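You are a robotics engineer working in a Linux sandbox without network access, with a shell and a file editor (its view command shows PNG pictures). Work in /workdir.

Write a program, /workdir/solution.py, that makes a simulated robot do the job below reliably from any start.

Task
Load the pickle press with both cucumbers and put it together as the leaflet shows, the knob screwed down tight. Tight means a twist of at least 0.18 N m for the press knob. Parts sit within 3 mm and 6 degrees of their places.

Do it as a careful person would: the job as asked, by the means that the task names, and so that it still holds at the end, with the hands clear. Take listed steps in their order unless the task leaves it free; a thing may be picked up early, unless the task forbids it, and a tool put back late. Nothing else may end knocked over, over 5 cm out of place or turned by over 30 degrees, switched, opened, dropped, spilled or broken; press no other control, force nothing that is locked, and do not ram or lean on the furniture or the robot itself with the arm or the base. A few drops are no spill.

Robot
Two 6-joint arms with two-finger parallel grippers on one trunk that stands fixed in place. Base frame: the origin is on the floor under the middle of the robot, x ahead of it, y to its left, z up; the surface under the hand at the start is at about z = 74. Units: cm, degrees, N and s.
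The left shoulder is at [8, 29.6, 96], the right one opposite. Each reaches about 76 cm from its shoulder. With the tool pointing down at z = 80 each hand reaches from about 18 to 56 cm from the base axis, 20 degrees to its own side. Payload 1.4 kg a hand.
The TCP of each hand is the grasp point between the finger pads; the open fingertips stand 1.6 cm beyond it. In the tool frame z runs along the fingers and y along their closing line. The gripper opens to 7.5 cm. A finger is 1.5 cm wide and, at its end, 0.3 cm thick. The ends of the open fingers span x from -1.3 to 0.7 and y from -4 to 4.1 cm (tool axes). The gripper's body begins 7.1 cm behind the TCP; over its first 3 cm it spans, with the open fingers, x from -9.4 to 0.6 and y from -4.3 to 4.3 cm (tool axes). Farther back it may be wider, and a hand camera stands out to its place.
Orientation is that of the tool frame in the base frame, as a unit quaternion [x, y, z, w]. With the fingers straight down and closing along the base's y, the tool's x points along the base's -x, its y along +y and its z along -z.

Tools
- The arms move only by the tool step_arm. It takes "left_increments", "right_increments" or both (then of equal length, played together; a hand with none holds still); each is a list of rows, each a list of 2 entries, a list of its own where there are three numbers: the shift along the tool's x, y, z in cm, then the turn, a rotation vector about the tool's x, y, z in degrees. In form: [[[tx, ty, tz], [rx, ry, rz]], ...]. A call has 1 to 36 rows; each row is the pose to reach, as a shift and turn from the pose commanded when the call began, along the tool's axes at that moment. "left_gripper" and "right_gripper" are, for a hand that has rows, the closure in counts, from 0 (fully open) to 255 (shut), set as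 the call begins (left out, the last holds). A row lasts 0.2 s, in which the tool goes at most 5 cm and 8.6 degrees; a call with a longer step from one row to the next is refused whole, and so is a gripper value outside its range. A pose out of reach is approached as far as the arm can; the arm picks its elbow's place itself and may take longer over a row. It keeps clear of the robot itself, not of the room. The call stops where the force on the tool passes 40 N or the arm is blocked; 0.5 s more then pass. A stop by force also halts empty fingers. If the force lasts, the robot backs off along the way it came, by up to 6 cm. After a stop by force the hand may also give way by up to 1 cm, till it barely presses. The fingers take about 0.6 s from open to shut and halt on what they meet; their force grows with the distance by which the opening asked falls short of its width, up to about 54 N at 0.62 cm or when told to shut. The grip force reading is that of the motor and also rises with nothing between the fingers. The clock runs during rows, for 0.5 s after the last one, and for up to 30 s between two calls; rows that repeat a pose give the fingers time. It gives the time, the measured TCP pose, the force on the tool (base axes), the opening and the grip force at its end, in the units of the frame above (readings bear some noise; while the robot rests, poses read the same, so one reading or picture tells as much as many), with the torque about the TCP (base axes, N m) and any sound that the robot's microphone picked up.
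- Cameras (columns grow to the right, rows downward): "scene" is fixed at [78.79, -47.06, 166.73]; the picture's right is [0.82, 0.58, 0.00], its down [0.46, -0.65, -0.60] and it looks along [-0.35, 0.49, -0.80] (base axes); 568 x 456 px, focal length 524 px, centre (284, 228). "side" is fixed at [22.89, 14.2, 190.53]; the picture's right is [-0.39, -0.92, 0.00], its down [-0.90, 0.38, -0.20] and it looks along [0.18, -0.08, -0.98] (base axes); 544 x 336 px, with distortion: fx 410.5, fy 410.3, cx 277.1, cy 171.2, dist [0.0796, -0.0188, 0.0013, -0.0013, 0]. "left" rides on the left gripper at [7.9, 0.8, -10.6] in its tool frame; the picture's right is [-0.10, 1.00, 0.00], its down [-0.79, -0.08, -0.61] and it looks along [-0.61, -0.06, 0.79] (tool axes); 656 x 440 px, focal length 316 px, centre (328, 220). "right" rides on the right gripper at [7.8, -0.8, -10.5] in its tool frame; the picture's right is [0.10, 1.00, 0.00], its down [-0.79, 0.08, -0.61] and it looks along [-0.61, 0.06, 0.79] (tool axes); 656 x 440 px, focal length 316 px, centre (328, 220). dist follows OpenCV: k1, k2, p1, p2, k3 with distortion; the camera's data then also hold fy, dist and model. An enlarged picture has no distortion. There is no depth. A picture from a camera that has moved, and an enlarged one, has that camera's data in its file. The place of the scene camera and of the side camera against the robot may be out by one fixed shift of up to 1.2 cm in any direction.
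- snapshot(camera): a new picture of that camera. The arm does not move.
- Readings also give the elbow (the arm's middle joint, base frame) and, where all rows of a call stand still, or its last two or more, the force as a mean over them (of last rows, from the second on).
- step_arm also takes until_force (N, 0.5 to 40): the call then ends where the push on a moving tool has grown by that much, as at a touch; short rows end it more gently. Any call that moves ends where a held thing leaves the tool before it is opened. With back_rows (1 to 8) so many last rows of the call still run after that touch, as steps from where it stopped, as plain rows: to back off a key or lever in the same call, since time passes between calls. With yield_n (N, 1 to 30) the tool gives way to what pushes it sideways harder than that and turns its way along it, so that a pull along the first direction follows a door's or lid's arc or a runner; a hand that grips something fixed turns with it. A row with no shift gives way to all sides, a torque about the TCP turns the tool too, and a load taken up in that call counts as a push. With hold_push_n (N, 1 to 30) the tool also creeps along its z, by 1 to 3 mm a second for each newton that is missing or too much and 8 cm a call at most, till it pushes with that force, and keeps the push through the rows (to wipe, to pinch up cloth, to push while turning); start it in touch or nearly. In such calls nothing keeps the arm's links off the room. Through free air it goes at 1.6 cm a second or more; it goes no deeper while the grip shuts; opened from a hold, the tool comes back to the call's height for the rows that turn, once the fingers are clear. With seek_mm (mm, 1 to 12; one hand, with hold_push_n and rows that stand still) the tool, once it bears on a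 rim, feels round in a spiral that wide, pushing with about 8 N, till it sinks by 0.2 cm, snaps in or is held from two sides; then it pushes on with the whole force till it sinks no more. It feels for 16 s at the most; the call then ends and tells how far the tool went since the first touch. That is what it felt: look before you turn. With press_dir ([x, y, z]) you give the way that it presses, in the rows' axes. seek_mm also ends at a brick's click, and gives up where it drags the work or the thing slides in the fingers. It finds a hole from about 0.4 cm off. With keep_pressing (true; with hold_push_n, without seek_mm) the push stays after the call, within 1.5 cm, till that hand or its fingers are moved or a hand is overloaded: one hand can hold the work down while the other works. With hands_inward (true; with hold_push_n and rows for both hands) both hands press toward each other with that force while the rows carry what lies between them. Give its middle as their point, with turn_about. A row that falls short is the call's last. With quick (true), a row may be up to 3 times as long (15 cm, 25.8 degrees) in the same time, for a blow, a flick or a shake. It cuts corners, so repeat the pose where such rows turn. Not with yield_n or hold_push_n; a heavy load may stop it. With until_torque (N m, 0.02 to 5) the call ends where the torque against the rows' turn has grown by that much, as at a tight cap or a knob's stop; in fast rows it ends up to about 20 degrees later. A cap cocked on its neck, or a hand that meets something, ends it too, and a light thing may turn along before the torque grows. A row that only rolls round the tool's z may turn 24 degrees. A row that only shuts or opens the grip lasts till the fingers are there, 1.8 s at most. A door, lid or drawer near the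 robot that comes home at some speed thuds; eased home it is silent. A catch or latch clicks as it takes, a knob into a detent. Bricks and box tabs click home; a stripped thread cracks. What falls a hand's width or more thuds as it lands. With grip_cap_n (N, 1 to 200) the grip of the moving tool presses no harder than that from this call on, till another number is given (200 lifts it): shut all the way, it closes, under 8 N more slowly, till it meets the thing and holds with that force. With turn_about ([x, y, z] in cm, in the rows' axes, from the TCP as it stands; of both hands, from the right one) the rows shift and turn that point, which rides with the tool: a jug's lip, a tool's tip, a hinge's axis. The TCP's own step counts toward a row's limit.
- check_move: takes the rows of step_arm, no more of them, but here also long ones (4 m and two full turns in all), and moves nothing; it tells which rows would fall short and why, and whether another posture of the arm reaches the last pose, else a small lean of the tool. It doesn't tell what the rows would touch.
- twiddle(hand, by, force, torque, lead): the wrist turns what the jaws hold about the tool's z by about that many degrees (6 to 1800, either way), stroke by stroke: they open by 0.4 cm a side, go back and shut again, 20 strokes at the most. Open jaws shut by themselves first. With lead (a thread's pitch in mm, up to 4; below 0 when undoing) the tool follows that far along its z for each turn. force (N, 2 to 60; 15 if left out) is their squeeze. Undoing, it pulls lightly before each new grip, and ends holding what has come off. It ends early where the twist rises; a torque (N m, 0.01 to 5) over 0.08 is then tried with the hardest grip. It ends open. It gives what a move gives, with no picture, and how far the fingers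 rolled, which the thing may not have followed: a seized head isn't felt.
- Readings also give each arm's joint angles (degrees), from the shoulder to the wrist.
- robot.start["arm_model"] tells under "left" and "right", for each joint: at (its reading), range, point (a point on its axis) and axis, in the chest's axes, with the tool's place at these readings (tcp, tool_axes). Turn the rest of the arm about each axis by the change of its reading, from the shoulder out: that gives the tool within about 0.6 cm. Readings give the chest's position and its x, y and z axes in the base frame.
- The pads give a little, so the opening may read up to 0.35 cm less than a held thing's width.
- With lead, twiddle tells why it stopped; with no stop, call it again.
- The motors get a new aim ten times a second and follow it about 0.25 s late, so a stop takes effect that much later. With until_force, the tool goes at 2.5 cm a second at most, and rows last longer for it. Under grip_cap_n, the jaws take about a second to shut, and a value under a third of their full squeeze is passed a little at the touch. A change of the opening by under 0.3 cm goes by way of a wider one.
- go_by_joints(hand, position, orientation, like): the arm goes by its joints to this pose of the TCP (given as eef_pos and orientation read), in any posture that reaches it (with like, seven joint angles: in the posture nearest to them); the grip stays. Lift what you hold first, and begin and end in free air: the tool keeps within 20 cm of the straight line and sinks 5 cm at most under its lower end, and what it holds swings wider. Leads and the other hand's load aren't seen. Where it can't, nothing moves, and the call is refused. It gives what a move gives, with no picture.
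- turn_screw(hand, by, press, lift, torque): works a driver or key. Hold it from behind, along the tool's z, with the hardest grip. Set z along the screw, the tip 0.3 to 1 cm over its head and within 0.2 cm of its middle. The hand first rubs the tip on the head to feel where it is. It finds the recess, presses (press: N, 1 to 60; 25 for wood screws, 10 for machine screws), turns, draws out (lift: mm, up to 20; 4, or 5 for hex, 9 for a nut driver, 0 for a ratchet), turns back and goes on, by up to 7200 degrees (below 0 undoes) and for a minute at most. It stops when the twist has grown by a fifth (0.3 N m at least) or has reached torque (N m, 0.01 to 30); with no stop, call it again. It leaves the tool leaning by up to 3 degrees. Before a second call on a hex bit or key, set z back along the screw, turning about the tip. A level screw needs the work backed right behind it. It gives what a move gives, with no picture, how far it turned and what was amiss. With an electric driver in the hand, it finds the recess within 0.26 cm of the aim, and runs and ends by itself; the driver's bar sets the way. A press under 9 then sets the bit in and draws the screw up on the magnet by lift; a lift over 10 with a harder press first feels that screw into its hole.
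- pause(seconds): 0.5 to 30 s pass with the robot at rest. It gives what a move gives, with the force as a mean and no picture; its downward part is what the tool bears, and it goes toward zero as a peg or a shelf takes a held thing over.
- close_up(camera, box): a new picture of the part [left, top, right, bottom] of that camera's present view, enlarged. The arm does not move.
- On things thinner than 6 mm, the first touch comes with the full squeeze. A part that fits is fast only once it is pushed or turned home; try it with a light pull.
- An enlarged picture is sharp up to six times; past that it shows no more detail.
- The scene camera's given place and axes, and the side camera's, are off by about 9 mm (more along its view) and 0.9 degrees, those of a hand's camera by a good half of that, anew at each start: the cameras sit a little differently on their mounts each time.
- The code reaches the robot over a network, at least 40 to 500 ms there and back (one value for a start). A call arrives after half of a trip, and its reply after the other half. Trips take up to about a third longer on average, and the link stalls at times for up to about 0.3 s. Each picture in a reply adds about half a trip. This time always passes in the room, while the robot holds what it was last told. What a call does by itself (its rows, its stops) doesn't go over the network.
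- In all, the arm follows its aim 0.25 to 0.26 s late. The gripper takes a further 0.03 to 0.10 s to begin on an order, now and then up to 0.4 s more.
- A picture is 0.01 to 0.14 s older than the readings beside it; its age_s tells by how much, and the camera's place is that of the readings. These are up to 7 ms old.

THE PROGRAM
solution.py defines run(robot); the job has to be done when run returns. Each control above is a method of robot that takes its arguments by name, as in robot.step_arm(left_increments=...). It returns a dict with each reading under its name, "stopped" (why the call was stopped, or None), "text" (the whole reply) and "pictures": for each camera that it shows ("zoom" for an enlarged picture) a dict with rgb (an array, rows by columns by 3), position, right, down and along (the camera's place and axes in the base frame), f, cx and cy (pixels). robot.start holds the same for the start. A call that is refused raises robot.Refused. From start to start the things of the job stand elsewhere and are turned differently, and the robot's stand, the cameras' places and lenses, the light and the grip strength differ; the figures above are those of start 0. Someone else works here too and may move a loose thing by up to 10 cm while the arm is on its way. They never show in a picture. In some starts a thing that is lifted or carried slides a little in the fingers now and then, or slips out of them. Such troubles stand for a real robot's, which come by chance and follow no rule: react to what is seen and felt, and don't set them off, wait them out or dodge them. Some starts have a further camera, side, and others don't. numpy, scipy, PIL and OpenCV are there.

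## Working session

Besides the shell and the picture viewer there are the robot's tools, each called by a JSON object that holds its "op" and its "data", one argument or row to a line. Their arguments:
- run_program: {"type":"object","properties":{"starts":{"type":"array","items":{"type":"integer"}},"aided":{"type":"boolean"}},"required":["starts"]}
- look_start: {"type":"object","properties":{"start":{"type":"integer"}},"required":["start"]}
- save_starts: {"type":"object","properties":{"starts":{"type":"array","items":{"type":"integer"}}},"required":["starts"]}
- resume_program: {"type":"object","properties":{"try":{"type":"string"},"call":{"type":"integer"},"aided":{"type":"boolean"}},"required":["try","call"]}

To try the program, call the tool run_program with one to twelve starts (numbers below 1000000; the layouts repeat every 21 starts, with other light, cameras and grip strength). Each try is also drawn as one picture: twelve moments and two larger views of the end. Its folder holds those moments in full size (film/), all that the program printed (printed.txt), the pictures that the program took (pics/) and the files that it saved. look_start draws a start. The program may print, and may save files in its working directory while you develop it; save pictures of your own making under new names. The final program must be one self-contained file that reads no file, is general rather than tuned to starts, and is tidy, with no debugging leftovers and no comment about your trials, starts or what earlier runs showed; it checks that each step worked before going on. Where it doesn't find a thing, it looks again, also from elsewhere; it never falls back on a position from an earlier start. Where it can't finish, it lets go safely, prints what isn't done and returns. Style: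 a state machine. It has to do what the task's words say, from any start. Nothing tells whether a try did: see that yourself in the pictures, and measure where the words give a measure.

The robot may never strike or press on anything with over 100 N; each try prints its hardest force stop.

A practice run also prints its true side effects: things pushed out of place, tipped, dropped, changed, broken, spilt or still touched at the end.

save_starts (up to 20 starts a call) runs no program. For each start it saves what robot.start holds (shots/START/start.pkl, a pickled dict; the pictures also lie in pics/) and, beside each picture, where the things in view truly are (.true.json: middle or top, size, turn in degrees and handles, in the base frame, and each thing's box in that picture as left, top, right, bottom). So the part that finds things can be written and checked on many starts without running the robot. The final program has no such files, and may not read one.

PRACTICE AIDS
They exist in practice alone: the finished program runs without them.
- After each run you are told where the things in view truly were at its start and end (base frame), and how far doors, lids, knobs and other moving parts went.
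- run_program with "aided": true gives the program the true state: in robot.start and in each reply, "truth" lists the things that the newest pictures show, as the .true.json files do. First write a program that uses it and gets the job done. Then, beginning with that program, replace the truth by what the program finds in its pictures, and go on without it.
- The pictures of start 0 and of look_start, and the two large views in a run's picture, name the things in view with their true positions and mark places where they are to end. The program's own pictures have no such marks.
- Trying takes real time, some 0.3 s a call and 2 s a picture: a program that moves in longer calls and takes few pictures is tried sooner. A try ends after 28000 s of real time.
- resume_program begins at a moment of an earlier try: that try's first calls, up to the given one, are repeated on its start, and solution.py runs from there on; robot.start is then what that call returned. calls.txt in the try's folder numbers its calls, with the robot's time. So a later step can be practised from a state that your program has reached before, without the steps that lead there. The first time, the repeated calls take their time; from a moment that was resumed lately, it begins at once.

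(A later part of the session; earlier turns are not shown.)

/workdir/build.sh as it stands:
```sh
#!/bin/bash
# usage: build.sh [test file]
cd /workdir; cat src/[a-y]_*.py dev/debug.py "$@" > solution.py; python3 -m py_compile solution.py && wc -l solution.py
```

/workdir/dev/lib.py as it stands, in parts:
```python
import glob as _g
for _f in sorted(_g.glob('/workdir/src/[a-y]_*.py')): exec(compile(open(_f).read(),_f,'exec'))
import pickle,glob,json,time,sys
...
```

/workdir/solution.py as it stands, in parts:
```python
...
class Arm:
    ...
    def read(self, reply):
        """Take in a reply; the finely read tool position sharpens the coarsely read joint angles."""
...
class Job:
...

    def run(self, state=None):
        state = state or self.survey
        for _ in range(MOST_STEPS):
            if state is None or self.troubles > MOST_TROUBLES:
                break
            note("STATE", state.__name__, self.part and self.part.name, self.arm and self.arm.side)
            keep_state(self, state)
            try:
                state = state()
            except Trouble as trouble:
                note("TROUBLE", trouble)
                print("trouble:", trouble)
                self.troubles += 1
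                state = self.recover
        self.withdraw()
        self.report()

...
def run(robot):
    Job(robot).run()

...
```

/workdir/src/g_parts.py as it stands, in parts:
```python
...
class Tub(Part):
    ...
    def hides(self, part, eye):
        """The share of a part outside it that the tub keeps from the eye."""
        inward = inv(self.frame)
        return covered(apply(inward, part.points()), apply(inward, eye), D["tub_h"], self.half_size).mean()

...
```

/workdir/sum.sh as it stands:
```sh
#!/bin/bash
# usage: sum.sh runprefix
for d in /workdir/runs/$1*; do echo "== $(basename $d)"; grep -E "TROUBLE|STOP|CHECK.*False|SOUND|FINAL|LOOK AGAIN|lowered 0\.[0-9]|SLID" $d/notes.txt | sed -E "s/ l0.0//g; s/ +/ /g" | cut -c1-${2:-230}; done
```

```bash
cd /workdir && sed -i 's/D\["tub_h"\]/TUB_HEIGHT/' src/g_parts.py && ./build.sh && grep -n -B22 -A12 "194 366s   before release" runs/033_start34/notes.txt | cut -c1-200; grep -E "^(19[0-8]) " runs/033_start34/moves.txt | cut -c1-300; grep "^[0-9]* [0-9]*s errors" -A1 runs/033_start34/notes.txt
```

```text
2289 solution.py
199-177 331s   fit tub [42.23 17.13 74.01] y-8.6 l0.3 m0.96 v0.79 [0.03 0.02 0.03 0.17 0.15 0.11]
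200-177 331s   sight tub [42.23 17.13 74.01] y-8.6 l0.0 truth [([43.9, 17.7, 79.0], -8.0, 0, 74.0)]
201-178 331s   fit plate [42.27 17.01 76.84] y-9.0 l0.1 m0.85 v0.89 [0.01 0.01 0.03 0.23 0.18 0.06]
202-178 331s   sight plate [42.27 17.01 76.84] y-9.0 l0.0 truth [([43.9, 17.6, 78.3], -9.0, 0, 76.9)]
203-178 331s   CHECK plate True [ 0.05 -0.11 -0.09  0.    0.   -0.42] ['[ 0.01 -0.1   2.9 ] y-1.0 l0.0 t0']
204-178 331s STATE choose_step plate left
205-178 331s STATE approach sleeve left
206-178 331s   plan right tilt 5 [0.2 0.  2.7] [27.6  1.2 74. ] y0.2 l0.0
207-182 343s   fit sleeve [ 48.93 -15.92  74.66] y-0.7 l0.2 m0.95 v1.00 [0.03 0.02 0.07 0.25 0.29 4.46]
208-182 343s   sight sleeve [ 48.93 -15.92  74.66] y-0.7 l0.0 truth [([50.7, -15.4, 75.8], 79.0, 0, 74.4)]
209-184 345s   fit sleeve [ 48.86 -15.85  74.62] y0.7 l0.0 m1.00 v1.00 [0.05 0.03 0.11 0.45 0.48 4.59]
210-184 345s   sight sleeve [ 48.86 -15.85  74.62] y0.7 l0.0 truth [([50.7, -15.4, 75.8], 79.0, 0, 74.4)]
211-184 345s STATE grasp sleeve right
212-187 350s   grasp miss [ 0.03 -0.02 -0.03]
213-188 353s   gripped 2.29 28.5
214-188 353s STATE lift sleeve right
215-191 358s   fit held sleeve [ 49.04 -15.92  88.5 ] y0.2 l0.7 m1.00 v0.58 [0.08 0.05 0.16 1.37 1.41 2.97]
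216-191 358s   in hand [-0.01 -0.03 -0.05 -0.03 -0.06 -0.01] truth [([50.7, -15.3, 89.7], 79.0, 1, 88.2)]
217-191 358s STATE deliver sleeve right
218-191 358s STATE set_down sleeve right
219-193 363s   fit held sleeve [27.44  1.16 76.03] y38.0 l0.1 m1.00 v0.55 [0.04 0.09 0.17 1.44 1.38 2.96]
220-193 363s   in hand [-0.12 -0.05  0.06  0.08 -0.12 -0.21] truth [([29.2, 1.8, 77.1], 117.0, 0, 75.7)]
221:194 366s   before release [27.59  1.25 74.28] y38.2 l0.1 [([29.3, 1.9, 75.4], 117.0, 0, 74.0)] tub [([43.9, 17.7, 79.0], -8.0, 0, 74.0)]
222-196 368s   opened ['[-12.26 -17.68   0.  ] y125.0 l0.0 t0'] tub [([43.9, 17.7, 79.0], -8.0, 0, 74.0)]
223-199 374s STATE choose_step sleeve right
224-199 374s STATE approach sleeve right
225-199 374s   plan left tilt 0 [0.  0.  2.8] False
226-203 388s   fit sleeve [27.53  1.47 74.13] y39.4 l0.2 m0.96 v1.00 [0.02 0.02 0.07 0.28 0.25 4.55]
227-203 388s   sight sleeve [27.53  1.47 74.13] y39.4 l0.0 truth [([29.3, 1.9, 75.4], 117.0, 0, 74.0)]
228-205 390s   fit sleeve [27.5   1.46 74.06] y38.5 l0.1 m0.96 v1.00 [0.03 0.05 0.12 0.48 0.46 4.82]
229-205 390s   sight sleeve [27.5   1.46 74.06] y38.5 l0.0 truth [([29.3, 1.9, 75.4], 117.0, 0, 74.0)]
230-205 390s STATE grasp sleeve left
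231-208 396s   grasp miss [ 0.02 -0.02  0.07]
232-209 399s   gripped 2.29 27.9
233-209 399s STATE lift sleeve left
190 right 7 1 at [18.1 52.  44.4 75.5 88.9  1.8] step [ -0.1   -3.32 -19.45  22.34  -0.1   -0.29] lead [-0.3   1.15 -1.08  0.43 -0.42 -0.49] off [-0.21 -0.37  0.13 -0.37 -0.1  -0.21]
192 right 22 1 at [54.9 39.7 94.9 37.2 88.3  0.7] step [ 37.   -11.75  50.06 -37.79  -0.53  -0.97] lead [ 0.42  1.32  0.36 -0.35 -0.42  0.61] off [ 0.14  0.07  0.01 -0.05 -0.08  0.11]
194 right 6 0 at [55.  42.8 95.7 33.4 88.   0.5] step [-0.12  3.1   0.67 -3.67 -0.09 -0.35] lead [-0.31  1.29  0.36 -0.33 -0.39 -0.49] off [-0.21 -0.68 -0.33  0.97  0.06  0.  ]
195 right 1 0 at [54.8 42.1 95.4 34.4 88.1  0.5] step [0. 0. 0. 0. 0. 0.] lead [ 0.03  0.14 -0.39  0.13  0.05  0.04] off [ 0.03 -0.12 -0.08  0.23  0.09  0.  ]
197 right 5 0 at [54.8 38.6 93.4 39.9 88.2  0.4] step [-0.06 -3.41 -1.87  5.26 -0.   -0.06] lead [ 0.03 -1.01 -1.14  0.6   0.05  0.04] off [-0.02  0.62 -0.5   0.36 -0.01 -0.04]
198 right 7 1 at [54.6 30.9 79.5 61.4 88.2  0.2] step [ -0.24  -8.25 -13.44  21.2   -0.01  -0.16] lead [-0.31 -1.01 -1.14  0.6   0.05 -0.49] off [-0.17  0.68 -0.99  0.46  0.02 -0.04]
52 117s errors [-0.3  -0.03  0.22  4.01 -1.78  2.24  0.    0.03  0.07  0.18  0.    0.   -0.13 -0.03  0.02 -0.03 -0.09 -0.04  0.28  0.05 -0.25 -0.17 -0.62  0.   -0.   -0.01  0.01  0.21  0.07 -0.04] [-0.    0.04 -0.15  2.96  0.62 -1.15  0.    0.04  0.07  0.26  0.    0.   -0.14 -0.02  0.02 -0.03 -0.08 -0.04 -0.28 -0.05 -0.25 -0.04 -0.87 -0.    0.03 -0.02  0.    0.26  0.02  0.  ]
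52 117s STATE choose_step tub left
```

```bash
cd /workdir && cat > final.py <<'E'
import glob,re,ast,sys
src="".join(open(f).read() for f in sorted(glob.glob('/workdir/src/[a-y]_*.py')))
out=[l for l in src.split("\n") if not re.match(r'\s*(note\w*\(|count_call\(|keep_truth\(|keep_state\(|if slid: note|was = self\.joints)',l)]
s="\n".join(out).replace('''    def run(self, state=None):
        state = state or self.survey
''','''    def run(self):
        state = self.survey
''')
ast.parse(s)
open(sys.argv[1] if len(sys.argv)>1 else '/workdir/solution.py','w').write(s)
print(len(s.split("\n")),"lines; long:",[i+1 for i,l in enumerate(s.split("\n")) if len(l)>120])
E
./py final.py tmp/clean.py; python3 -m pyflakes tmp/clean.py 2>&1 | head; grep -n "note\|DEV\|truth" tmp/clean.py; ./build.sh
```

```text
2178 lines; long: [286, 355, 1072, 1246, 1249, 1614, 1949]
python3.13: No module named pyflakes
612:        self.note_joints(joints + jacobian.T @ np.linalg.solve(jacobian @ jacobian.T + 0.05 * np.eye(3), miss))
616:    def note_joints(self, joints):
1110:            own.note_joints(own.chain.inverse(frame @ inv(own.given_mount)))
2289 solution.py
```

{"op": "run_program", "data": {
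  "starts": [42,43,44,45,46,47,48,49,50,51,52,53],
  "aided": true
}}

```text
start 42: the program ran to its end; ended at 1100 s after 503 calls; force stops 0; side effects: none; picture: runs/034_start42/film.png
truly, at the start (base frame, cm): pickle tub middle [38.6, 17.5, 79.0], turned -178.0 degrees; cucumber middle [53.3, 56.7, 75.7], turned -7.0 degrees; cucumber middle [51.4, 51.1, 75.7], turned -7.0 degrees; press plate middle [50.7, 41.1, 75.8], turned -7.0 degrees; press sleeve middle [40.8, -20.5, 75.4], turned -26.0 degrees; press lid middle [54.5, -0.1, 75.5], turned 0.0 degrees; press knob middle [58.2, -26.1, 75.6], turned 114.0 degrees; cucumber tray middle [51.5, 47.1, 74.6], turned -97.0 degrees; oak tray middle [54.5, -4.7, 74.6], turned -90.0 degrees
truly, at the end (base frame, cm): pickle tub middle [38.6, 17.9, 79.0], turned -179.0 degrees; cucumber middle [38.8, 14.6, 75.7], turned 1.0 degrees; cucumber middle [38.7, 21.1, 75.7], turned 1.0 degrees; press plate middle [38.6, 17.8, 78.3], turned 1.0 degrees; press sleeve middle [38.6, 17.9, 81.1], turned 12.0 degrees; press lid middle [38.6, 17.9, 80.5], turned 1.0 degrees; press knob middle [38.6, 17.9, 84.2], turned -125.0 degrees; cucumber tray middle [51.5, 47.1, 74.6], turned -97.0 degrees
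trouble: it slipped out of the left hand
done: the press is loaded and screwed tight

start 43: the program ran to its end; ended at 1080 s after 516 calls; force stops 0; side effects: none; picture: runs/034_start43/film.png
truly, at the start (base frame, cm): pickle tub middle [53.4, 2.3, 79.0], turned 94.0 degrees; cucumber middle [53.6, 37.9, 75.7], turned -3.0 degrees; cucumber middle [52.2, 32.2, 75.7], turned -3.0 degrees; press plate middle [52.3, 22.2, 75.8], turned -3.0 degrees; press sleeve middle [35.6, -31.3, 75.4], turned -157.0 degrees; press lid middle [53.7, -20.1, 75.5], turned -1.0 degrees; press knob middle [44.2, -32.4, 76.0], turned -76.0 degrees; oak tray middle [53.6, -24.7, 74.6], turned -91.0 degrees; cucumber tray middle [52.6, 28.2, 74.6], turned -93.0 degrees
truly, at the end (base frame, cm): pickle tub middle [31.6, 0.2, 79.0], turned 93.0 degrees; cucumber middle [28.4, -0.2, 75.7], turned -87.0 degrees; cucumber middle [34.6, 0.3, 75.7], turned -86.0 degrees; press plate middle [31.6, 0.1, 78.3], turned -87.0 degrees; press sleeve middle [31.6, 0.1, 81.1], turned -106.0 degrees; press lid middle [31.5, 0.1, 80.5], turned 93.0 degrees; press knob middle [31.6, 0.2, 84.2], turned -55.0 degrees; cucumber tray middle [52.6, 28.2, 74.6], turned -93.0 degrees; oak tray middle [53.6, -24.7, 74.6], turned -91.0 degrees
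done: the press is loaded and screwed tight

start 44: the program ran to its end; ended at 1050 s after 531 calls; force stops 0; side effects: none; picture: runs/034_start44/film.png
truly, at the start (base frame, cm): pickle tub middle [46.3, 19.4, 79.0], turned 4.0 degrees; cucumber middle [53.9, 53.6, 75.7], turned -13.0 degrees; cucumber middle [51.4, 48.3, 75.7], turned -13.0 degrees; press plate middle [49.7, 38.4, 75.8], turned -13.0 degrees; press sleeve middle [67.8, -20.0, 75.4], turned 2.0 degrees; press lid middle [51.5, -5.6, 75.5], turned 0.0 degrees; press knob middle [48.8, -27.2, 75.6], turned 110.0 degrees; cucumber tray middle [51.0, 44.3, 74.6], turned -103.0 degrees
truly, at the end (base frame, cm): pickle tub middle [46.8, 20.0, 79.0], turned 1.0 degrees; cucumber middle [46.9, 16.8, 75.7], turned 0.0 degrees; cucumber middle [46.8, 23.4, 75.7], turned 1.0 degrees; press plate middle [46.8, 20.0, 78.3], turned 1.0 degrees; press sleeve middle [46.8, 20.0, 81.1], turned 124.0 degrees; press lid middle [46.8, 20.0, 80.5], turned 1.0 degrees; press knob middle [46.8, 20.0, 84.2], turned -118.0 degrees; cucumber tray middle [51.0, 44.0, 74.6], turned -103.0 degrees
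trouble: the second cucumber cannot go into the press as it is held
trouble: the second cucumber cannot go into the press as it is held
trouble: the second cucumber cannot go into the press as it is held
trouble: the knob is not where it was
done: the press is loaded and screwed tight

start 45: the program ran to its end; ended at 990 s after 468 calls; force stops 0; side effects: none; picture: runs/034_start45/film.png
truly, at the start (base frame, cm): pickle tub middle [53.0, 6.4, 79.0], turned -98.0 degrees; cucumber middle [55.0, 42.0, 75.7], turned -3.0 degrees; cucumber middle [53.5, 36.3, 75.7], turned -3.0 degrees; press plate middle [53.6, 26.3, 75.8], turned -3.0 degrees; press sleeve middle [54.0, -30.4, 75.8], turned -113.0 degrees; press lid middle [54.5, -15.1, 75.5], turned 0.0 degrees; press knob middle [38.2, -4.0, 75.6], turned -122.0 degrees; oak tray middle [54.5, -19.7, 74.6], turned -90.0 degrees; cucumber tray middle [53.9, 32.3, 74.6], turned -93.0 degrees
truly, at the end (base frame, cm): pickle tub middle [32.2, 12.6, 79.0], turned -103.0 degrees; cucumber middle [35.3, 11.8, 75.7], turned -104.0 degrees; cucumber middle [29.1, 13.2, 75.7], turned -104.0 degrees; press plate middle [32.1, 12.7, 78.3], turned -103.0 degrees; press sleeve middle [32.1, 12.6, 81.1], turned -54.0 degrees; press lid middle [32.2, 12.6, 80.5], turned 77.0 degrees; press knob middle [32.2, 12.6, 84.2], turned -81.0 degrees; cucumber tray middle [53.9, 32.3, 74.6], turned -93.0 degrees; oak tray middle [54.5, -19.7, 74.6], turned -90.0 degrees
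trouble: it slipped out of the left hand
done: the press is loaded and screwed tight

start 46: the program ran to its end; ended at 1135 s after 582 calls; force stops 0; side effects: none; picture: runs/034_start46/film.png
truly, at the start (base frame, cm): pickle tub middle [55.5, 1.5, 79.0], turned -83.0 degrees; cucumber middle [52.8, 39.5, 75.7], turned -8.0 degrees; cucumber middle [50.8, 34.0, 75.7], turned -8.0 degrees; press plate middle [50.0, 24.0, 75.8], turned -8.0 degrees; press sleeve middle [44.5, -29.1, 75.8], turned -62.0 degrees; press lid middle [52.2, -19.0, 75.5], turned 1.0 degrees; press knob middle [39.9, -5.7, 75.6], turned 147.0 degrees; cucumber tray middle [50.8, 29.9, 74.6], turned -98.0 degrees; oak tray middle [52.3, -23.6, 74.6], turned -89.0 degrees
truly, at the end (base frame, cm): pickle tub middle [31.3, 8.6, 79.0], turned -93.0 degrees; cucumber middle [28.1, 8.7, 75.7], turned -93.0 degrees; cucumber middle [34.4, 8.5, 75.7], turned -91.0 degrees; press plate middle [31.2, 8.6, 78.3], turned -93.0 degrees; press sleeve middle [31.3, 8.6, 81.1], turned -74.0 degrees; press lid middle [31.2, 8.6, 80.5], turned 87.0 degrees; press knob middle [31.3, 8.6, 84.2], turned 147.0 degrees; cucumber tray middle [50.9, 29.9, 74.6], turned -98.0 degrees; oak tray middle [52.3, -23.6, 74.6], turned -89.0 degrees
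trouble: it slipped out of the left hand
trouble: the second cucumber cannot go into the press as it is held
trouble: the second cucumber cannot go into the press as it is held
trouble: the second cucumber cannot go into the press as it is held
done: the press is loaded and screwed tight

start 47: the program ran to its end; ended at 1026 s after 510 calls; force stops 0; side effects: none; picture: runs/034_start47/film.png
truly, at the start (base frame, cm): pickle tub middle [40.1, 20.7, 79.0], turned 18.0 degrees; cucumber middle [48.4, 56.1, 75.7], turned -5.0 degrees; cucumber middle [46.8, 50.5, 75.7], turned -5.0 degrees; press plate middle [46.6, 40.5, 75.8], turned -5.0 degrees; press sleeve middle [55.7, 18.1, 75.4], turned 73.0 degrees; press lid middle [48.9, 1.3, 75.5], turned 0.0 degrees; press knob middle [67.0, -9.9, 75.6], turned 120.0 degrees; cucumber tray middle [47.0, 46.5, 74.6], turned -95.0 degrees; oak tray middle [48.9, -3.3, 74.6], turned -90.0 degrees
truly, at the end (base frame, cm): pickle tub middle [33.3, 20.2, 79.0], turned 12.0 degrees; cucumber middle [33.9, 16.9, 75.7], turned 14.0 degrees; cucumber middle [32.7, 23.4, 75.7], turned 12.0 degrees; press plate middle [33.2, 20.2, 78.3], turned 12.0 degrees; press sleeve middle [33.2, 20.2, 81.1], turned 41.0 degrees; press lid middle [33.3, 20.2, 80.5], turned 12.0 degrees; press knob middle [33.3, 20.2, 84.2], turned -134.0 degrees; cucumber tray middle [47.0, 46.5, 74.6], turned -95.0 degrees
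done: the press is loaded and screwed tight

start 48: the program ran to its end; ended at 833 s after 433 calls; force stops 0; side effects: none; picture: runs/034_start48/film.png
truly, at the start (base frame, cm): pickle tub middle [45.0, 20.3, 79.0], turned 4.0 degrees; cucumber middle [48.7, 56.3, 75.7], turned -2.0 degrees; cucumber middle [47.3, 50.6, 75.7], turned -2.0 degrees; press plate middle [47.5, 40.6, 75.8], turned -2.0 degrees; press sleeve middle [27.2, 0.3, 75.4], turned 107.0 degrees; press lid middle [49.5, -0.1, 75.5], turned 0.0 degrees; press knob middle [44.6, -24.6, 75.6], turned -122.0 degrees; cucumber tray middle [47.7, 46.6, 74.6], turned -92.0 degrees; oak tray middle [49.5, -4.7, 74.6], turned -90.0 degrees
truly, at the end (base frame, cm): pickle tub middle [45.1, 20.7, 79.0], turned 3.0 degrees; cucumber middle [45.1, 17.5, 75.7], turned 2.0 degrees; cucumber middle [44.9, 23.7, 75.7], turned 3.0 degrees; press plate middle [45.1, 20.6, 78.3], turned 3.0 degrees; press sleeve middle [45.1, 20.7, 81.1], turned 170.0 degrees; press lid middle [45.1, 20.7, 80.5], turned 3.0 degrees; press knob middle [45.1, 20.7, 84.2], turned -54.0 degrees; cucumber tray middle [47.7, 46.6, 74.6], turned -92.0 degrees
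done: the press is loaded and screwed tight

start 49: the program ran to its end; ended at 943 s after 480 calls; force stops 0; side effects: none; picture: runs/034_start49/film.png
truly, at the start (base frame, cm): pickle tub middle [52.2, 11.1, 79.0], turned -83.0 degrees; cucumber middle [53.7, 46.4, 75.7], turned 3.0 degrees; cucumber middle [52.8, 40.6, 75.7], turned 3.0 degrees; press plate middle [54.0, 30.6, 75.8], turned 3.0 degrees; press sleeve middle [38.1, 2.7, 75.4], turned 77.0 degrees; press lid middle [54.5, -10.1, 75.5], turned 0.0 degrees; press knob middle [59.1, -33.4, 75.6], turned 129.0 degrees; cucumber tray middle [53.7, 36.6, 74.6], turned -87.0 degrees; oak tray middle [54.5, -14.7, 74.6], turned -90.0 degrees
truly, at the end (base frame, cm): pickle tub middle [27.9, -3.4, 79.0], turned -84.0 degrees; cucumber middle [24.7, -3.9, 75.7], turned -85.0 degrees; cucumber middle [31.1, -3.0, 75.7], turned -84.0 degrees; press plate middle [27.9, -3.4, 78.3], turned -84.0 degrees; press sleeve middle [27.8, -3.4, 81.1], turned 18.0 degrees; press lid middle [27.8, -3.4, 80.5], turned 96.0 degrees; press knob middle [27.9, -3.4, 84.2], turned 128.0 degrees; cucumber tray middle [53.7, 36.6, 74.6], turned -87.0 degrees
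done: the press is loaded and screwed tight

start 50: the program ran to its end; ended at 978 s after 469 calls; force stops 0; side effects: none; picture: runs/034_start50/film.png
truly, at the start (base frame, cm): pickle tub middle [45.4, 16.2, 79.0], turned 166.0 degrees; cucumber middle [45.6, 51.7, 75.7], turned 10.0 degrees; cucumber middle [45.4, 45.8, 75.7], turned 10.0 degrees; press plate middle [47.7, 36.0, 75.8], turned 10.0 degrees; press sleeve middle [47.2, -30.3, 75.4], turned 138.0 degrees; press lid middle [49.5, -5.1, 75.5], turned 0.0 degrees; press knob middle [55.2, -17.8, 76.0], turned 131.0 degrees; oak tray middle [49.5, -9.7, 74.6], turned -90.0 degrees; cucumber tray middle [46.7, 42.0, 74.6], turned -80.0 degrees; pickle press leaflet middle [73.1, 19.1, 87.3], turned -86.0 degrees
truly, at the end (base frame, cm): pickle tub middle [45.3, 16.6, 79.0], turned 164.0 degrees; cucumber middle [44.7, 13.5, 75.7], turned -16.0 degrees; cucumber middle [46.3, 19.6, 75.7], turned -16.0 degrees; press plate middle [45.3, 16.6, 78.3], turned -16.0 degrees; press sleeve middle [45.3, 16.6, 81.1], turned -137.0 degrees; press lid middle [45.4, 16.6, 80.5], turned -16.0 degrees; press knob middle [45.3, 16.6, 84.2], turned -176.0 degrees; cucumber tray middle [46.7, 41.6, 74.6], turned -80.0 degrees
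done: the press is loaded and screwed tight

start 51: the program ran to its end; ended at 1036 s after 532 calls; force stops 0; side effects: none; picture: runs/034_start51/film.png
truly, at the start (base frame, cm): pickle tub middle [49.6, 20.4, 79.0], turned -93.0 degrees; cucumber middle [53.2, 56.4, 75.7], turned -5.0 degrees; cucumber middle [51.5, 50.8, 75.7], turned -5.0 degrees; press plate middle [51.2, 40.8, 75.8], turned -5.0 degrees; press sleeve middle [52.2, -23.2, 75.4], turned 39.0 degrees; press lid middle [54.5, -0.1, 75.5], turned 0.0 degrees; press knob middle [63.8, -11.9, 76.0], turned 164.0 degrees; cucumber tray middle [51.8, 46.8, 74.6], turned -95.0 degrees
truly, at the end (base frame, cm): pickle tub middle [40.7, 21.5, 79.0], turned -93.0 degrees; cucumber middle [37.6, 21.5, 75.7], turned -93.0 degrees; cucumber middle [43.9, 21.2, 75.7], turned -93.0 degrees; press plate middle [40.8, 21.4, 78.3], turned -93.0 degrees; press sleeve middle [40.8, 21.4, 81.1], turned 120.0 degrees; press lid middle [40.8, 21.4, 80.5], turned 87.0 degrees; press knob middle [40.8, 21.5, 84.2], turned -121.0 degrees; cucumber tray middle [51.7, 46.5, 74.6], turned -95.0 degrees
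trouble: it slipped out of the left hand
done: the press is loaded and screwed tight

start 52: the program ran to its end; ended at 911 s after 469 calls; force stops 0; side effects: none; picture: runs/034_start52/film.png
truly, at the start (base frame, cm): pickle tub middle [52.7, -0.2, 79.0], turned -91.0 degrees; cucumber middle [53.9, 37.4, 75.7], turned -3.0 degrees; cucumber middle [52.4, 31.8, 75.7], turned -3.0 degrees; press plate middle [52.6, 21.7, 75.8], turned -3.0 degrees; press sleeve middle [42.6, -41.6, 75.4], turned -21.0 degrees; press lid middle [52.6, -19.9, 75.5], turned 0.0 degrees; press knob middle [55.3, -41.8, 75.6], turned 130.0 degrees; cucumber tray middle [52.8, 27.7, 74.6], turned -93.0 degrees
truly, at the end (base frame, cm): pickle tub middle [31.1, 1.2, 79.0], turned -93.0 degrees; cucumber middle [27.8, 1.3, 75.7], turned -94.0 degrees; cucumber middle [34.3, 1.0, 75.7], turned -93.0 degrees; press plate middle [31.1, 1.2, 78.3], turned -93.0 degrees; press sleeve middle [31.0, 1.2, 81.1], turned 44.0 degrees; press lid middle [31.0, 1.2, 80.5], turned 87.0 degrees; press knob middle [31.1, 1.2, 84.2], turned 126.0 degrees; cucumber tray middle [52.8, 27.7, 74.6], turned -93.0 degrees; oak tray middle [52.7, -24.5, 74.6], turned -90.0 degrees
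done: the press is loaded and screwed tight

start 53: the program ran to its end; ended at 2135 s after 1025 calls; force stops 1, the hardest at 40 N; side effects: none; picture: runs/034_start53/film.png
truly, at the start (base frame, cm): pickle tub middle [60.4, -5.3, 79.0], turned -94.0 degrees; cucumber middle [57.0, 33.1, 75.7], turned -4.0 degrees; cucumber middle [55.5, 27.5, 75.7], turned -4.0 degrees; press plate middle [55.4, 17.4, 75.8], turned -4.0 degrees; press sleeve middle [37.6, -31.2, 75.4], turned -174.0 degrees; press lid middle [59.5, -25.1, 75.5], turned 0.0 degrees; press knob middle [44.4, -11.3, 75.6], turned 69.0 degrees; oak tray middle [59.5, -29.7, 74.6], turned -90.0 degrees; cucumber tray middle [55.8, 23.4, 74.6], turned -94.0 degrees
truly, at the end (base frame, cm): pickle tub middle [35.6, -2.2, 79.0], turned -87.0 degrees; cucumber middle [38.8, -1.9, 75.7], turned -87.0 degrees; cucumber middle [32.5, -2.5, 75.7], turned -87.0 degrees; press plate middle [35.7, -2.2, 78.3], turned -88.0 degrees; press sleeve middle [35.7, -2.2, 81.1], turned -130.0 degrees; press lid middle [59.5, -25.2, 75.5], turned 0.0 degrees; press knob middle [45.3, -11.3, 75.6], turned 65.0 degrees; oak tray middle [59.5, -29.7, 74.6], turned -90.0 degrees; cucumber tray middle [55.8, 23.5, 74.6], turned -94.0 degrees
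trouble: the right arm stopped short (stopped in row 5 (right hand): the force on the tool passed its limit at 40 N (the readings are from after the stop); the commanded pose is now the measured one)
trouble: it slipped out of the left hand
trouble: the plate does not go onto the post
trouble: the plate does not go onto the post
trouble: the plate does not go onto the post
trouble: it slipped out of the left hand
trouble: the plate does not go onto the post
trouble: the plate does not go onto the post
trouble: the plate does not go onto the post
trouble: the plate does not go onto the post
trouble: the lid does not go onto the post
trouble: the lid does not go onto the post
trouble: the lid does not go onto the post
not done: the lid is not in its place; the knob is not in its place; the knob is not tight
```

```bash
cd /workdir; ./sum.sh 034 200 | grep -v "^.*FINAL" | head -120
```

```text
== 034_start42
88 196s CHECK first cucumber False [-0.13 0.26 -0. 0. 0. -0.24] ['[-16.06 -38.66 1.7 ] y171.0 t11', '[ 0.18 -3.41 1.7 ] y179.0 t11']
144 323s STOP stopped in row 7 (left hand): the held thing left the tool; the commanded pose is now the measured one []
146 325s TROUBLE it slipped out of the left hand
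151 334s LOOK AGAIN second cucumber [([31.6, 0.0, 75.3], -6.0, 11, 73.7), ([38.6, 20.7, 75.7], 2.0, 11, 74.1)]
328 700s SLID [-0.08 -0.01 0.49 0.24 -0.51 2.88]
== 034_start43
43 115s SLID [ 0.07 0.08 0.43 -0.73 -1.06 0.3 ]
106 233s CHECK first cucumber False [0.22 0.13 0. 0. 0. 0.36] ['[ 36.2 -24.18 1.7 ] y-97.0 t11', '[-0.24 -3.39 1.7 ] y180.0 t11']
168 358s CHECK second cucumber False [ 0.23 0.01 -0. 0. 0. 0.34] ['[-0.28 3.13 1.7 ] y180.0 t11', '[-0.01 -3.01 1.7 ] y-179.0 t11']
291 596s SLID [-0.25 0.04 -0.01 -1.06 -6.82 -1.92]
293 601s lowered 0.3 [-0.02 0.06 7.77] y-179.9 l0.7 ['[-0.29 0.12 7. ] y1.0 t4'] [([32.0, 0.1, 79.0], 94.0, 0, 74.0)]
298 610s SLID [-0.05 -0.01 -0.02 -0.46 -3.7 -1.23]
303 623s lowered 0.3 [0.2 0.32 7.76] y-179.9 l0.7 ['[-0.41 -0.07 6.9 ] y1.0 t5'] [([32.0, 0.1, 79.0], 94.0, 0, 74.0)]
309 634s SLID [-0.1 0.01 -0.02 -0.45 -4.26 -1.6 ]
== 034_start44
85 171s CHECK first cucumber False [ 0.21 -0.17 -0. 0. 0. 1.31] ['[ 9.97 33.59 1.7 ] y-17.0 t11', '[0.21 2.99 1.7 ] y2.0 t11']
131 260s SLID [ -0.66 0.35 -1.02 -0.65 -11.04 -3.46]
132 260s TROUBLE the second cucumber cannot go into the press as it is held
135 267s TROUBLE the second cucumber cannot go into the press as it is held
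136 268s TROUBLE the second cucumber cannot go into the press as it is held
145 288s LOOK AGAIN second cucumber [([54.0, 53.8, 75.7], -12.0, 34, 73.9), ([46.1, 22.7, 75.7], 4.0, 11, 74.1)]
285 545s SLID [-0.01 -0.03 -0.01 -1.26 -0.1 -1.9 ]
315 597s TROUBLE the knob is not where it was
320 605s LOOK AGAIN knob [([42.3, -29.5, 75.6], 111.0, 0, 74.0)]
368 702s SLID [-0.1 -0.01 0.37 0.33 -0.4 2.22]
== 034_start45
113 258s STOP stopped in row 7 (left hand): the held thing left the tool; the commanded pose is now the measured one []
115 260s TROUBLE it slipped out of the left hand
120 269s LOOK AGAIN second cucumber [([54.8, 42.5, 75.7], -3.0, 31, 73.9), ([28.0, 12.9, 75.7], -99.0, 11, 74.1)]
158 342s CHECK second cucumber False [-0.24 -0.18 -0. 0. 0. -0.61] ['[0.33 3.38 1.7 ] y-1.0 t34', '[ 0.13 -3.11 1.7 ] y-1.0 t11']
270 558s SLID [ 0.17 -0.01 -0.03 -1.29 -0.4 -3.73]
== 034_start46
46 110s SLID [ 0.25 -0.07 0.67 1.65 -2.01 1.3 ]
114 223s CHECK first cucumber False [ 0.03 0.24 -0.02 0. 0. -0.36] ['[-28.36 26.71 1.7 ] y76.0 t11', '[-0.04 3.42 1.7 ] y-0.0 t9']
151 300s STOP stopped in row 10 (left hand): the held thing left the tool; the commanded pose is now the measured one []
153 302s TROUBLE it slipped out of the left hand
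156 305s LOOK AGAIN second cucumber [([54.9, 39.3, 76.0], -10.0, 12, 74.0), ([32.3, 8.8, 75.7], -82.0, 11, 74.1)]
176 348s SLID [ -0.45 0.3 -0.79 -2.09 -10.76 -2.7 ]
176 348s TROUBLE the second cucumber cannot go into the press as it is held
177 350s TROUBLE the second cucumber cannot go into the press as it is held
178 351s TROUBLE the second cucumber cannot go into the press as it is held
187 367s LOOK AGAIN second cucumber [([54.6, 39.5, 75.9], -10.0, 11, 74.1), ([32.3, 8.8, 75.7], -82.0, 11, 74.1)]
230 443s CHECK second cucumber False [ 0.52 -0.31 -0.03 0. 0. 0.16] ['[ 0.44 -3.46 1.7 ] y-0.0 t11', '[0.03 3.11 1.7 ] y2.0 t11']
== 034_start47
89 186s CHECK first cucumber False [-0.28 0.02 -0. 0. 0. -0.24] ['[26.99 29.84 1.7 ] y-24.0 t11', '[-0.25 3.26 1.7 ] y-1.0 t11']
151 304s CHECK second cucumber False [-0.49 -0.16 -0.03 0. 0. 1.42] ['[-0.51 -3.32 1.7 ] y1.0 t11', '[0.16 3.22 1.7 ] y-0.0 t11']
268 513s SLID [ 0.02 -0. 0.02 -0.93 -0.14 -4.43]
284 550s lowered 0.3 [0.14 0.08 6.45] y0.3 l0.4 ['[0.07 0.19 5.7 ] y2.0 t3'] [([32.6, 19.0, 79.0], 19.0, 0, 74.0)]
285 550s SLID [-0.07 0.01 0.01 -0.66 -2.91 -1.23]
311 600s SLID [-0.47 0. 0.53 -1.23 -1.77 -1.5 ]
== 034_start48
213 385s lowered 0.3 [ 0.15 -0.07 7.85] y0.1 l0.9 ['[ 0.38 -0.33 7.8 ] y1.0 t1'] [([45.0, 20.3, 79.0], 4.0, 0, 74.0)]
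219 395s SLID [ 0.05 0.01 -0.02 -0.43 1.39 -0.92]
224 407s lowered 0.3 [0.53 0.15 7.88] y0.1 l0.8 ['[ 0.69 -0.15 7.9 ] y0.0 t0'] [([45.1, 20.3, 79.0], 4.0, 0, 74.0)]
== 034_start49
105 215s CHECK first cucumber False [ 0.27 -0.09 -0. 0. 0. 0.11] ['[-46.96 30.58 1.7 ] y87.0 t11', '[0.22 3.09 1.7 ] y1.0 t11']
283 534s SLID [-0.33 -0. 0.23 0.52 -1.63 0.76]
== 034_start50
== 034_start51
41 102s STOP stopped in row 6 (left hand): the held thing left the tool; the commanded pose is now the measured one []
43 103s TROUBLE it slipped out of the left hand
46 107s LOOK AGAIN tub [([49.9, 20.5, 79.0], -92.0, 0, 74.0)]
113 213s CHECK first cucumber False [ 0.2 0.25 -0.02 0. 0. -0.78] ['[-35.43 11.67 1.7 ] y87.0 t11', '[0.18 3.51 1.7 ] y-1.0 t11']
183 342s SLID [ 0.08 -0. -0.01 0.33 0.14 4.04]
315 581s SLID [-0.48 0.04 0.57 -0.03 -1.32 0.05]
336 628s SLID [-0.03 -0. 0.44 0.25 0.53 2.41]
348 648s lowered 0.3 [0.07 0.11 9.96] y-72.5 l0.7 ['[-0.11 0.4 10. ] y108.0 t1'] [([40.4, 21.3, 79.0], -92.0, 0, 74.0)]
357 667s lowered 0.3 [0.31 0.29 9.99] y-72.3 l0.4 ['[ 0.28 0.51 10. ] y108.0 t1'] [([40.4, 21.3, 79.0], -92.0, 0, 74.0)]
365 683s lowered 0.3 [-0.11 0.39 9.96] y-72.0 l0.8 ['[-0.22 0.59 10. ] y108.0 t1'] [([40.4, 21.3, 79.0], -92.0, 0, 74.0)]
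375 704s lowered 0.3 [-0.18 0.03 9.93] y-72.4 l0.6 ['[-0.31 0.29 10. ] y108.0 t1'] [([40.4, 21.3, 79.0], -92.0, 0, 74.0)]
== 034_start52
== 034_start53
39 100s SLID [-0.12 0.13 0.13 -1.46 -0.9 -1.29]
40 102s STOP stopped in row 5 (right hand): the force on the tool passed its limit at 40 N (the readings are from after the stop); the commanded pose is now the measured one []
42 104s TROUBLE the right arm stopped short (stopped in row 5 (right hand): the force on the tool passed its limit at 40 N (the readings are from after the stop); the commanded pose is now the measure
93 197s STOP stopped in row 8 (left hand): the held thing left the tool; the commanded pose is now the measured one []
95 199s TROUBLE it slipped out of the left hand
100 208s LOOK AGAIN first cucumber [([56.9, 33.5, 75.7], -4.0, 23, 74.0), ([55.5, 27.5, 75.7], -4.0, 11, 74.1)]
182 366s SLID [-0.01 0.01 0.01 0.57 -0.05 2.11]
204 416s lowered 0.3 [0.7 0.54 9.64] y0.1 l1.7 ['[-0.53 -0.47 9.6 ] y-1.0 t2'] [([34.4, -1.8, 79.0], -87.0, 0, 74.0)]
215 439s lowered 0.3 [0.8 0.62 9.66] y0.2 l1.3 ['[-0.42 -0.28 9.7 ] y0.0 t2'] [([34.4, -1.8, 79.0], -87.0, 0, 74.0)]
223 456s lowered 0.3 [0.45 0.69 9.66] y0.2 l1.2 ['[-0.91 -0.25 9.7 ] y-1.0 t2'] [([34.4, -1.9, 79.0], -87.0, 0, 74.0)]
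231 474s lowered 0.3 [0.19 0.39 9.64] y0.0 l1.2 ['[-1.14 -0.64 9.7 ] y-1.0 t2'] [([34.5, -1.9, 79.0], -87.0, 0, 74.0)]
240 493s lowered 0.3 [0.6 0.06 9.63] y0.1 l1.3 ['[-0.75 -0.96 9.6 ] y-1.0 t2'] [([34.5, -1.9, 79.0], -87.0, 0, 74.0)]
248 510s lowered 0.3 [0.9 0.16 9.65] y0.0 l1.2 ['[-0.54 -0.77 9.7 ] y-1.0 t2'] [([34.5, -1.9, 79.0], -87.0, 0, 74.0)]
248 510s TROUBLE the plate does not go onto the post
269 553s lowered 0.3 [0.46 0.3 9.74] y0.0 l1.1 ['[-0.54 -0.67 9.8 ] y0.0 t1'] [([34.5, -1.9, 79.0], -87.0, 0, 74.0)]
279 575s lowered 0.3 [0.68 0.5 9.74] y0.0 l1.0 ['[-0.52 -0.37 9.8 ] y0.0 t1'] [([34.5, -2.0, 79.0], -87.0, 0, 74.0)]
287 592s lowered 0.3 [0.37 0.65 9.74] y-0.0 l1.1 ['[-0.83 -0.46 9.8 ] y0.0 t1'] [([34.6, -2.0, 79.0], -87.0, 0, 74.0)]
298 616s lowered 0.3 [0.17 0.42 9.72] y0.3 l1.3 ['[-1.03 -0.55 9.8 ] y0.0 t1'] [([34.6, -2.0, 79.0], -87.0, 0, 74.0)]
306 634s lowered 0.3 [0.42 0.03 9.74] y0.1 l1.2 ['[-0.75 -0.96 9.8 ] y0.0 t1'] [([34.6, -2.0, 79.0], -87.0, 0, 74.0)]
315 653s lowered 0.3 [0.69 0.09 9.72] y0.3 l1.1 ['[-0.45 -0.98 9.8 ] y0.0 t1'] [([34.6, -2.0, 79.0], -87.0, 0, 74.0)]
315 653s TROUBLE the plate does not go onto the post
333 687s lowered 0.3 [0.51 0.38 9.72] y0.2 l1.3 ['[-0.73 -0.56 9.8 ] y0.0 t1'] [([34.6, -2.1, 79.0], -87.0, 0, 74.0)]
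343 709s lowered 0.3 [0.98 0.57 9.7 ] y-0.1 l1.5 ['[-0.32 -0.38 9.7 ] y-1.0 t2'] [([34.7, -2.1, 79.0], -87.0, 0, 74.0)]
351 726s lowered 0.3 [0.53 0.76 9.73] y0.2 l1.3 ['[-0.81 -0.16 9.8 ] y0.0 t1'] [([34.7, -2.1, 79.0], -87.0, 0, 74.0)]
359 744s lowered 0.3 [0.27 0.44 9.74] y0.2 l1.6 ['[-1.03 -0.55 9.7 ] y0.0 t2'] [([34.7, -2.1, 79.0], -87.0, 0, 74.0)]
368 764s lowered 0.3 [0.56 0.18 9.73] y0.2 l1.5 ['[-0.75 -0.86 9.7 ] y0.0 t2'] [([34.7, -2.1, 79.0], -87.0, 0, 74.0)]
377 783s lowered 0.3 [0.85 0.23 9.71] y0.2 l1.4 ['[-0.54 -0.77 9.7 ] y0.0 t2'] [([34.7, -2.2, 79.0], -87.0, 0, 74.0)]
377 783s TROUBLE the plate does not go onto the post
387 805s LOOK AGAIN plate [([55.5, 17.6, 75.8], -8.0, 0, 74.4)]
405 836s STOP stopped in row 8 (left hand): the held thing left the tool; the commanded pose is now the measured one []
407 838s TROUBLE it slipped out of the left hand
410 843s LOOK AGAIN plate [([56.1, 17.1, 76.4], -11.0, 3, 74.4)]
425 868s SLID [-0.07 -0.05 -0.11 1.07 -1.76 -0.48]
427 873s SLID [ 0.08 0.02 0.34 -0.46 -0.02 -0.1 ]
441 904s lowered 0.3 [0.45 0.29 9.73] y-0.1 l1.3 ['[-0.93 -0.55 9.8 ] y0.0 t1'] [([34.7, -2.2, 79.0], -87.0, 0, 74.0)]
450 924s lowered 0.3 [0.61 0.51 9.71] y0.1 l1.3 ['[-0.71 -0.26 9.7 ] y0.0 t2'] [([34.7, -2.2, 79.0], -87.0, 0, 74.0)]
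459 943s lowered 0.3 [0.2 0.64 9.71] y0.1 l1.2 ['[-1.11 -0.24 9.8 ] y0.0 t1'] [([34.8, -2.2, 79.0], -87.0, 0, 74.0)]
468 962s lowered 0.3 [0.01 0.33 9.72] y0.1 l1.4 ['[-1.33 -0.63 9.7 ] y0.0 t2'] [([34.8, -2.2, 79.0], -87.0, 0, 74.0)]
476 980s lowered 0.3 [0.29 0.08 9.69] y0.2 l1.4 ['[-1.05 -0.85 9.7 ] y0.0 t2'] [([34.8, -2.2, 79.0], -87.0, 0, 74.0)]
486 1001s lowered 0.3 [0.82 0.3 9.69] y0.1 l1.6 ['[-0.53 -0.57 9.7 ] y0.0 t2'] [([34.8, -2.2, 79.0], -87.0, 0, 74.0)]
486 1001s TROUBLE the plate does not go onto the post
504 1038s lowered 0.3 [0.36 0.22 9.77] y-0.1 l1.4 ['[-0.94 -0.65 9.7 ] y0.0 t2'] [([34.8, -2.3, 79.0], -87.0, 0, 74.0)]
514 1060s lowered 0.3 [0.64 0.54 9.78] y0.2 l1.3 ['[-0.62 -0.37 9.7 ] y0.0 t1'] [([34.8, -2.3, 79.0], -87.0, 0, 74.0)]
522 1077s lowered 0.3 [0.19 0.61 9.78] y0.2 l1.3 ['[-1.12 -0.34 9.7 ] y0.0 t1'] [([34.8, -2.3, 79.0], -87.0, 0, 74.0)]
530 1095s lowered 0.3 [0.04 0.24 9.81] y-0.0 l1.3 ['[-1.23 -0.64 9.8 ] y0.0 t1'] [([34.8, -2.3, 79.0], -87.0, 0, 74.0)]
538 1112s lowered 0.3 [ 0.28 -0.09 9.75] y-0.0 l1.4 ['[-1.05 -0.95 9.7 ] y0.0 t2'] [([34.8, -2.3, 79.0], -87.0, 0, 74.0)]
547 1132s lowered 0.3 [0.77 0.24 9.76] y0.1 l1.8 ['[-0.54 -0.67 9.6 ] y0.0 t2'] [([34.8, -2.3, 79.0], -87.0, 0, 74.0)]
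```

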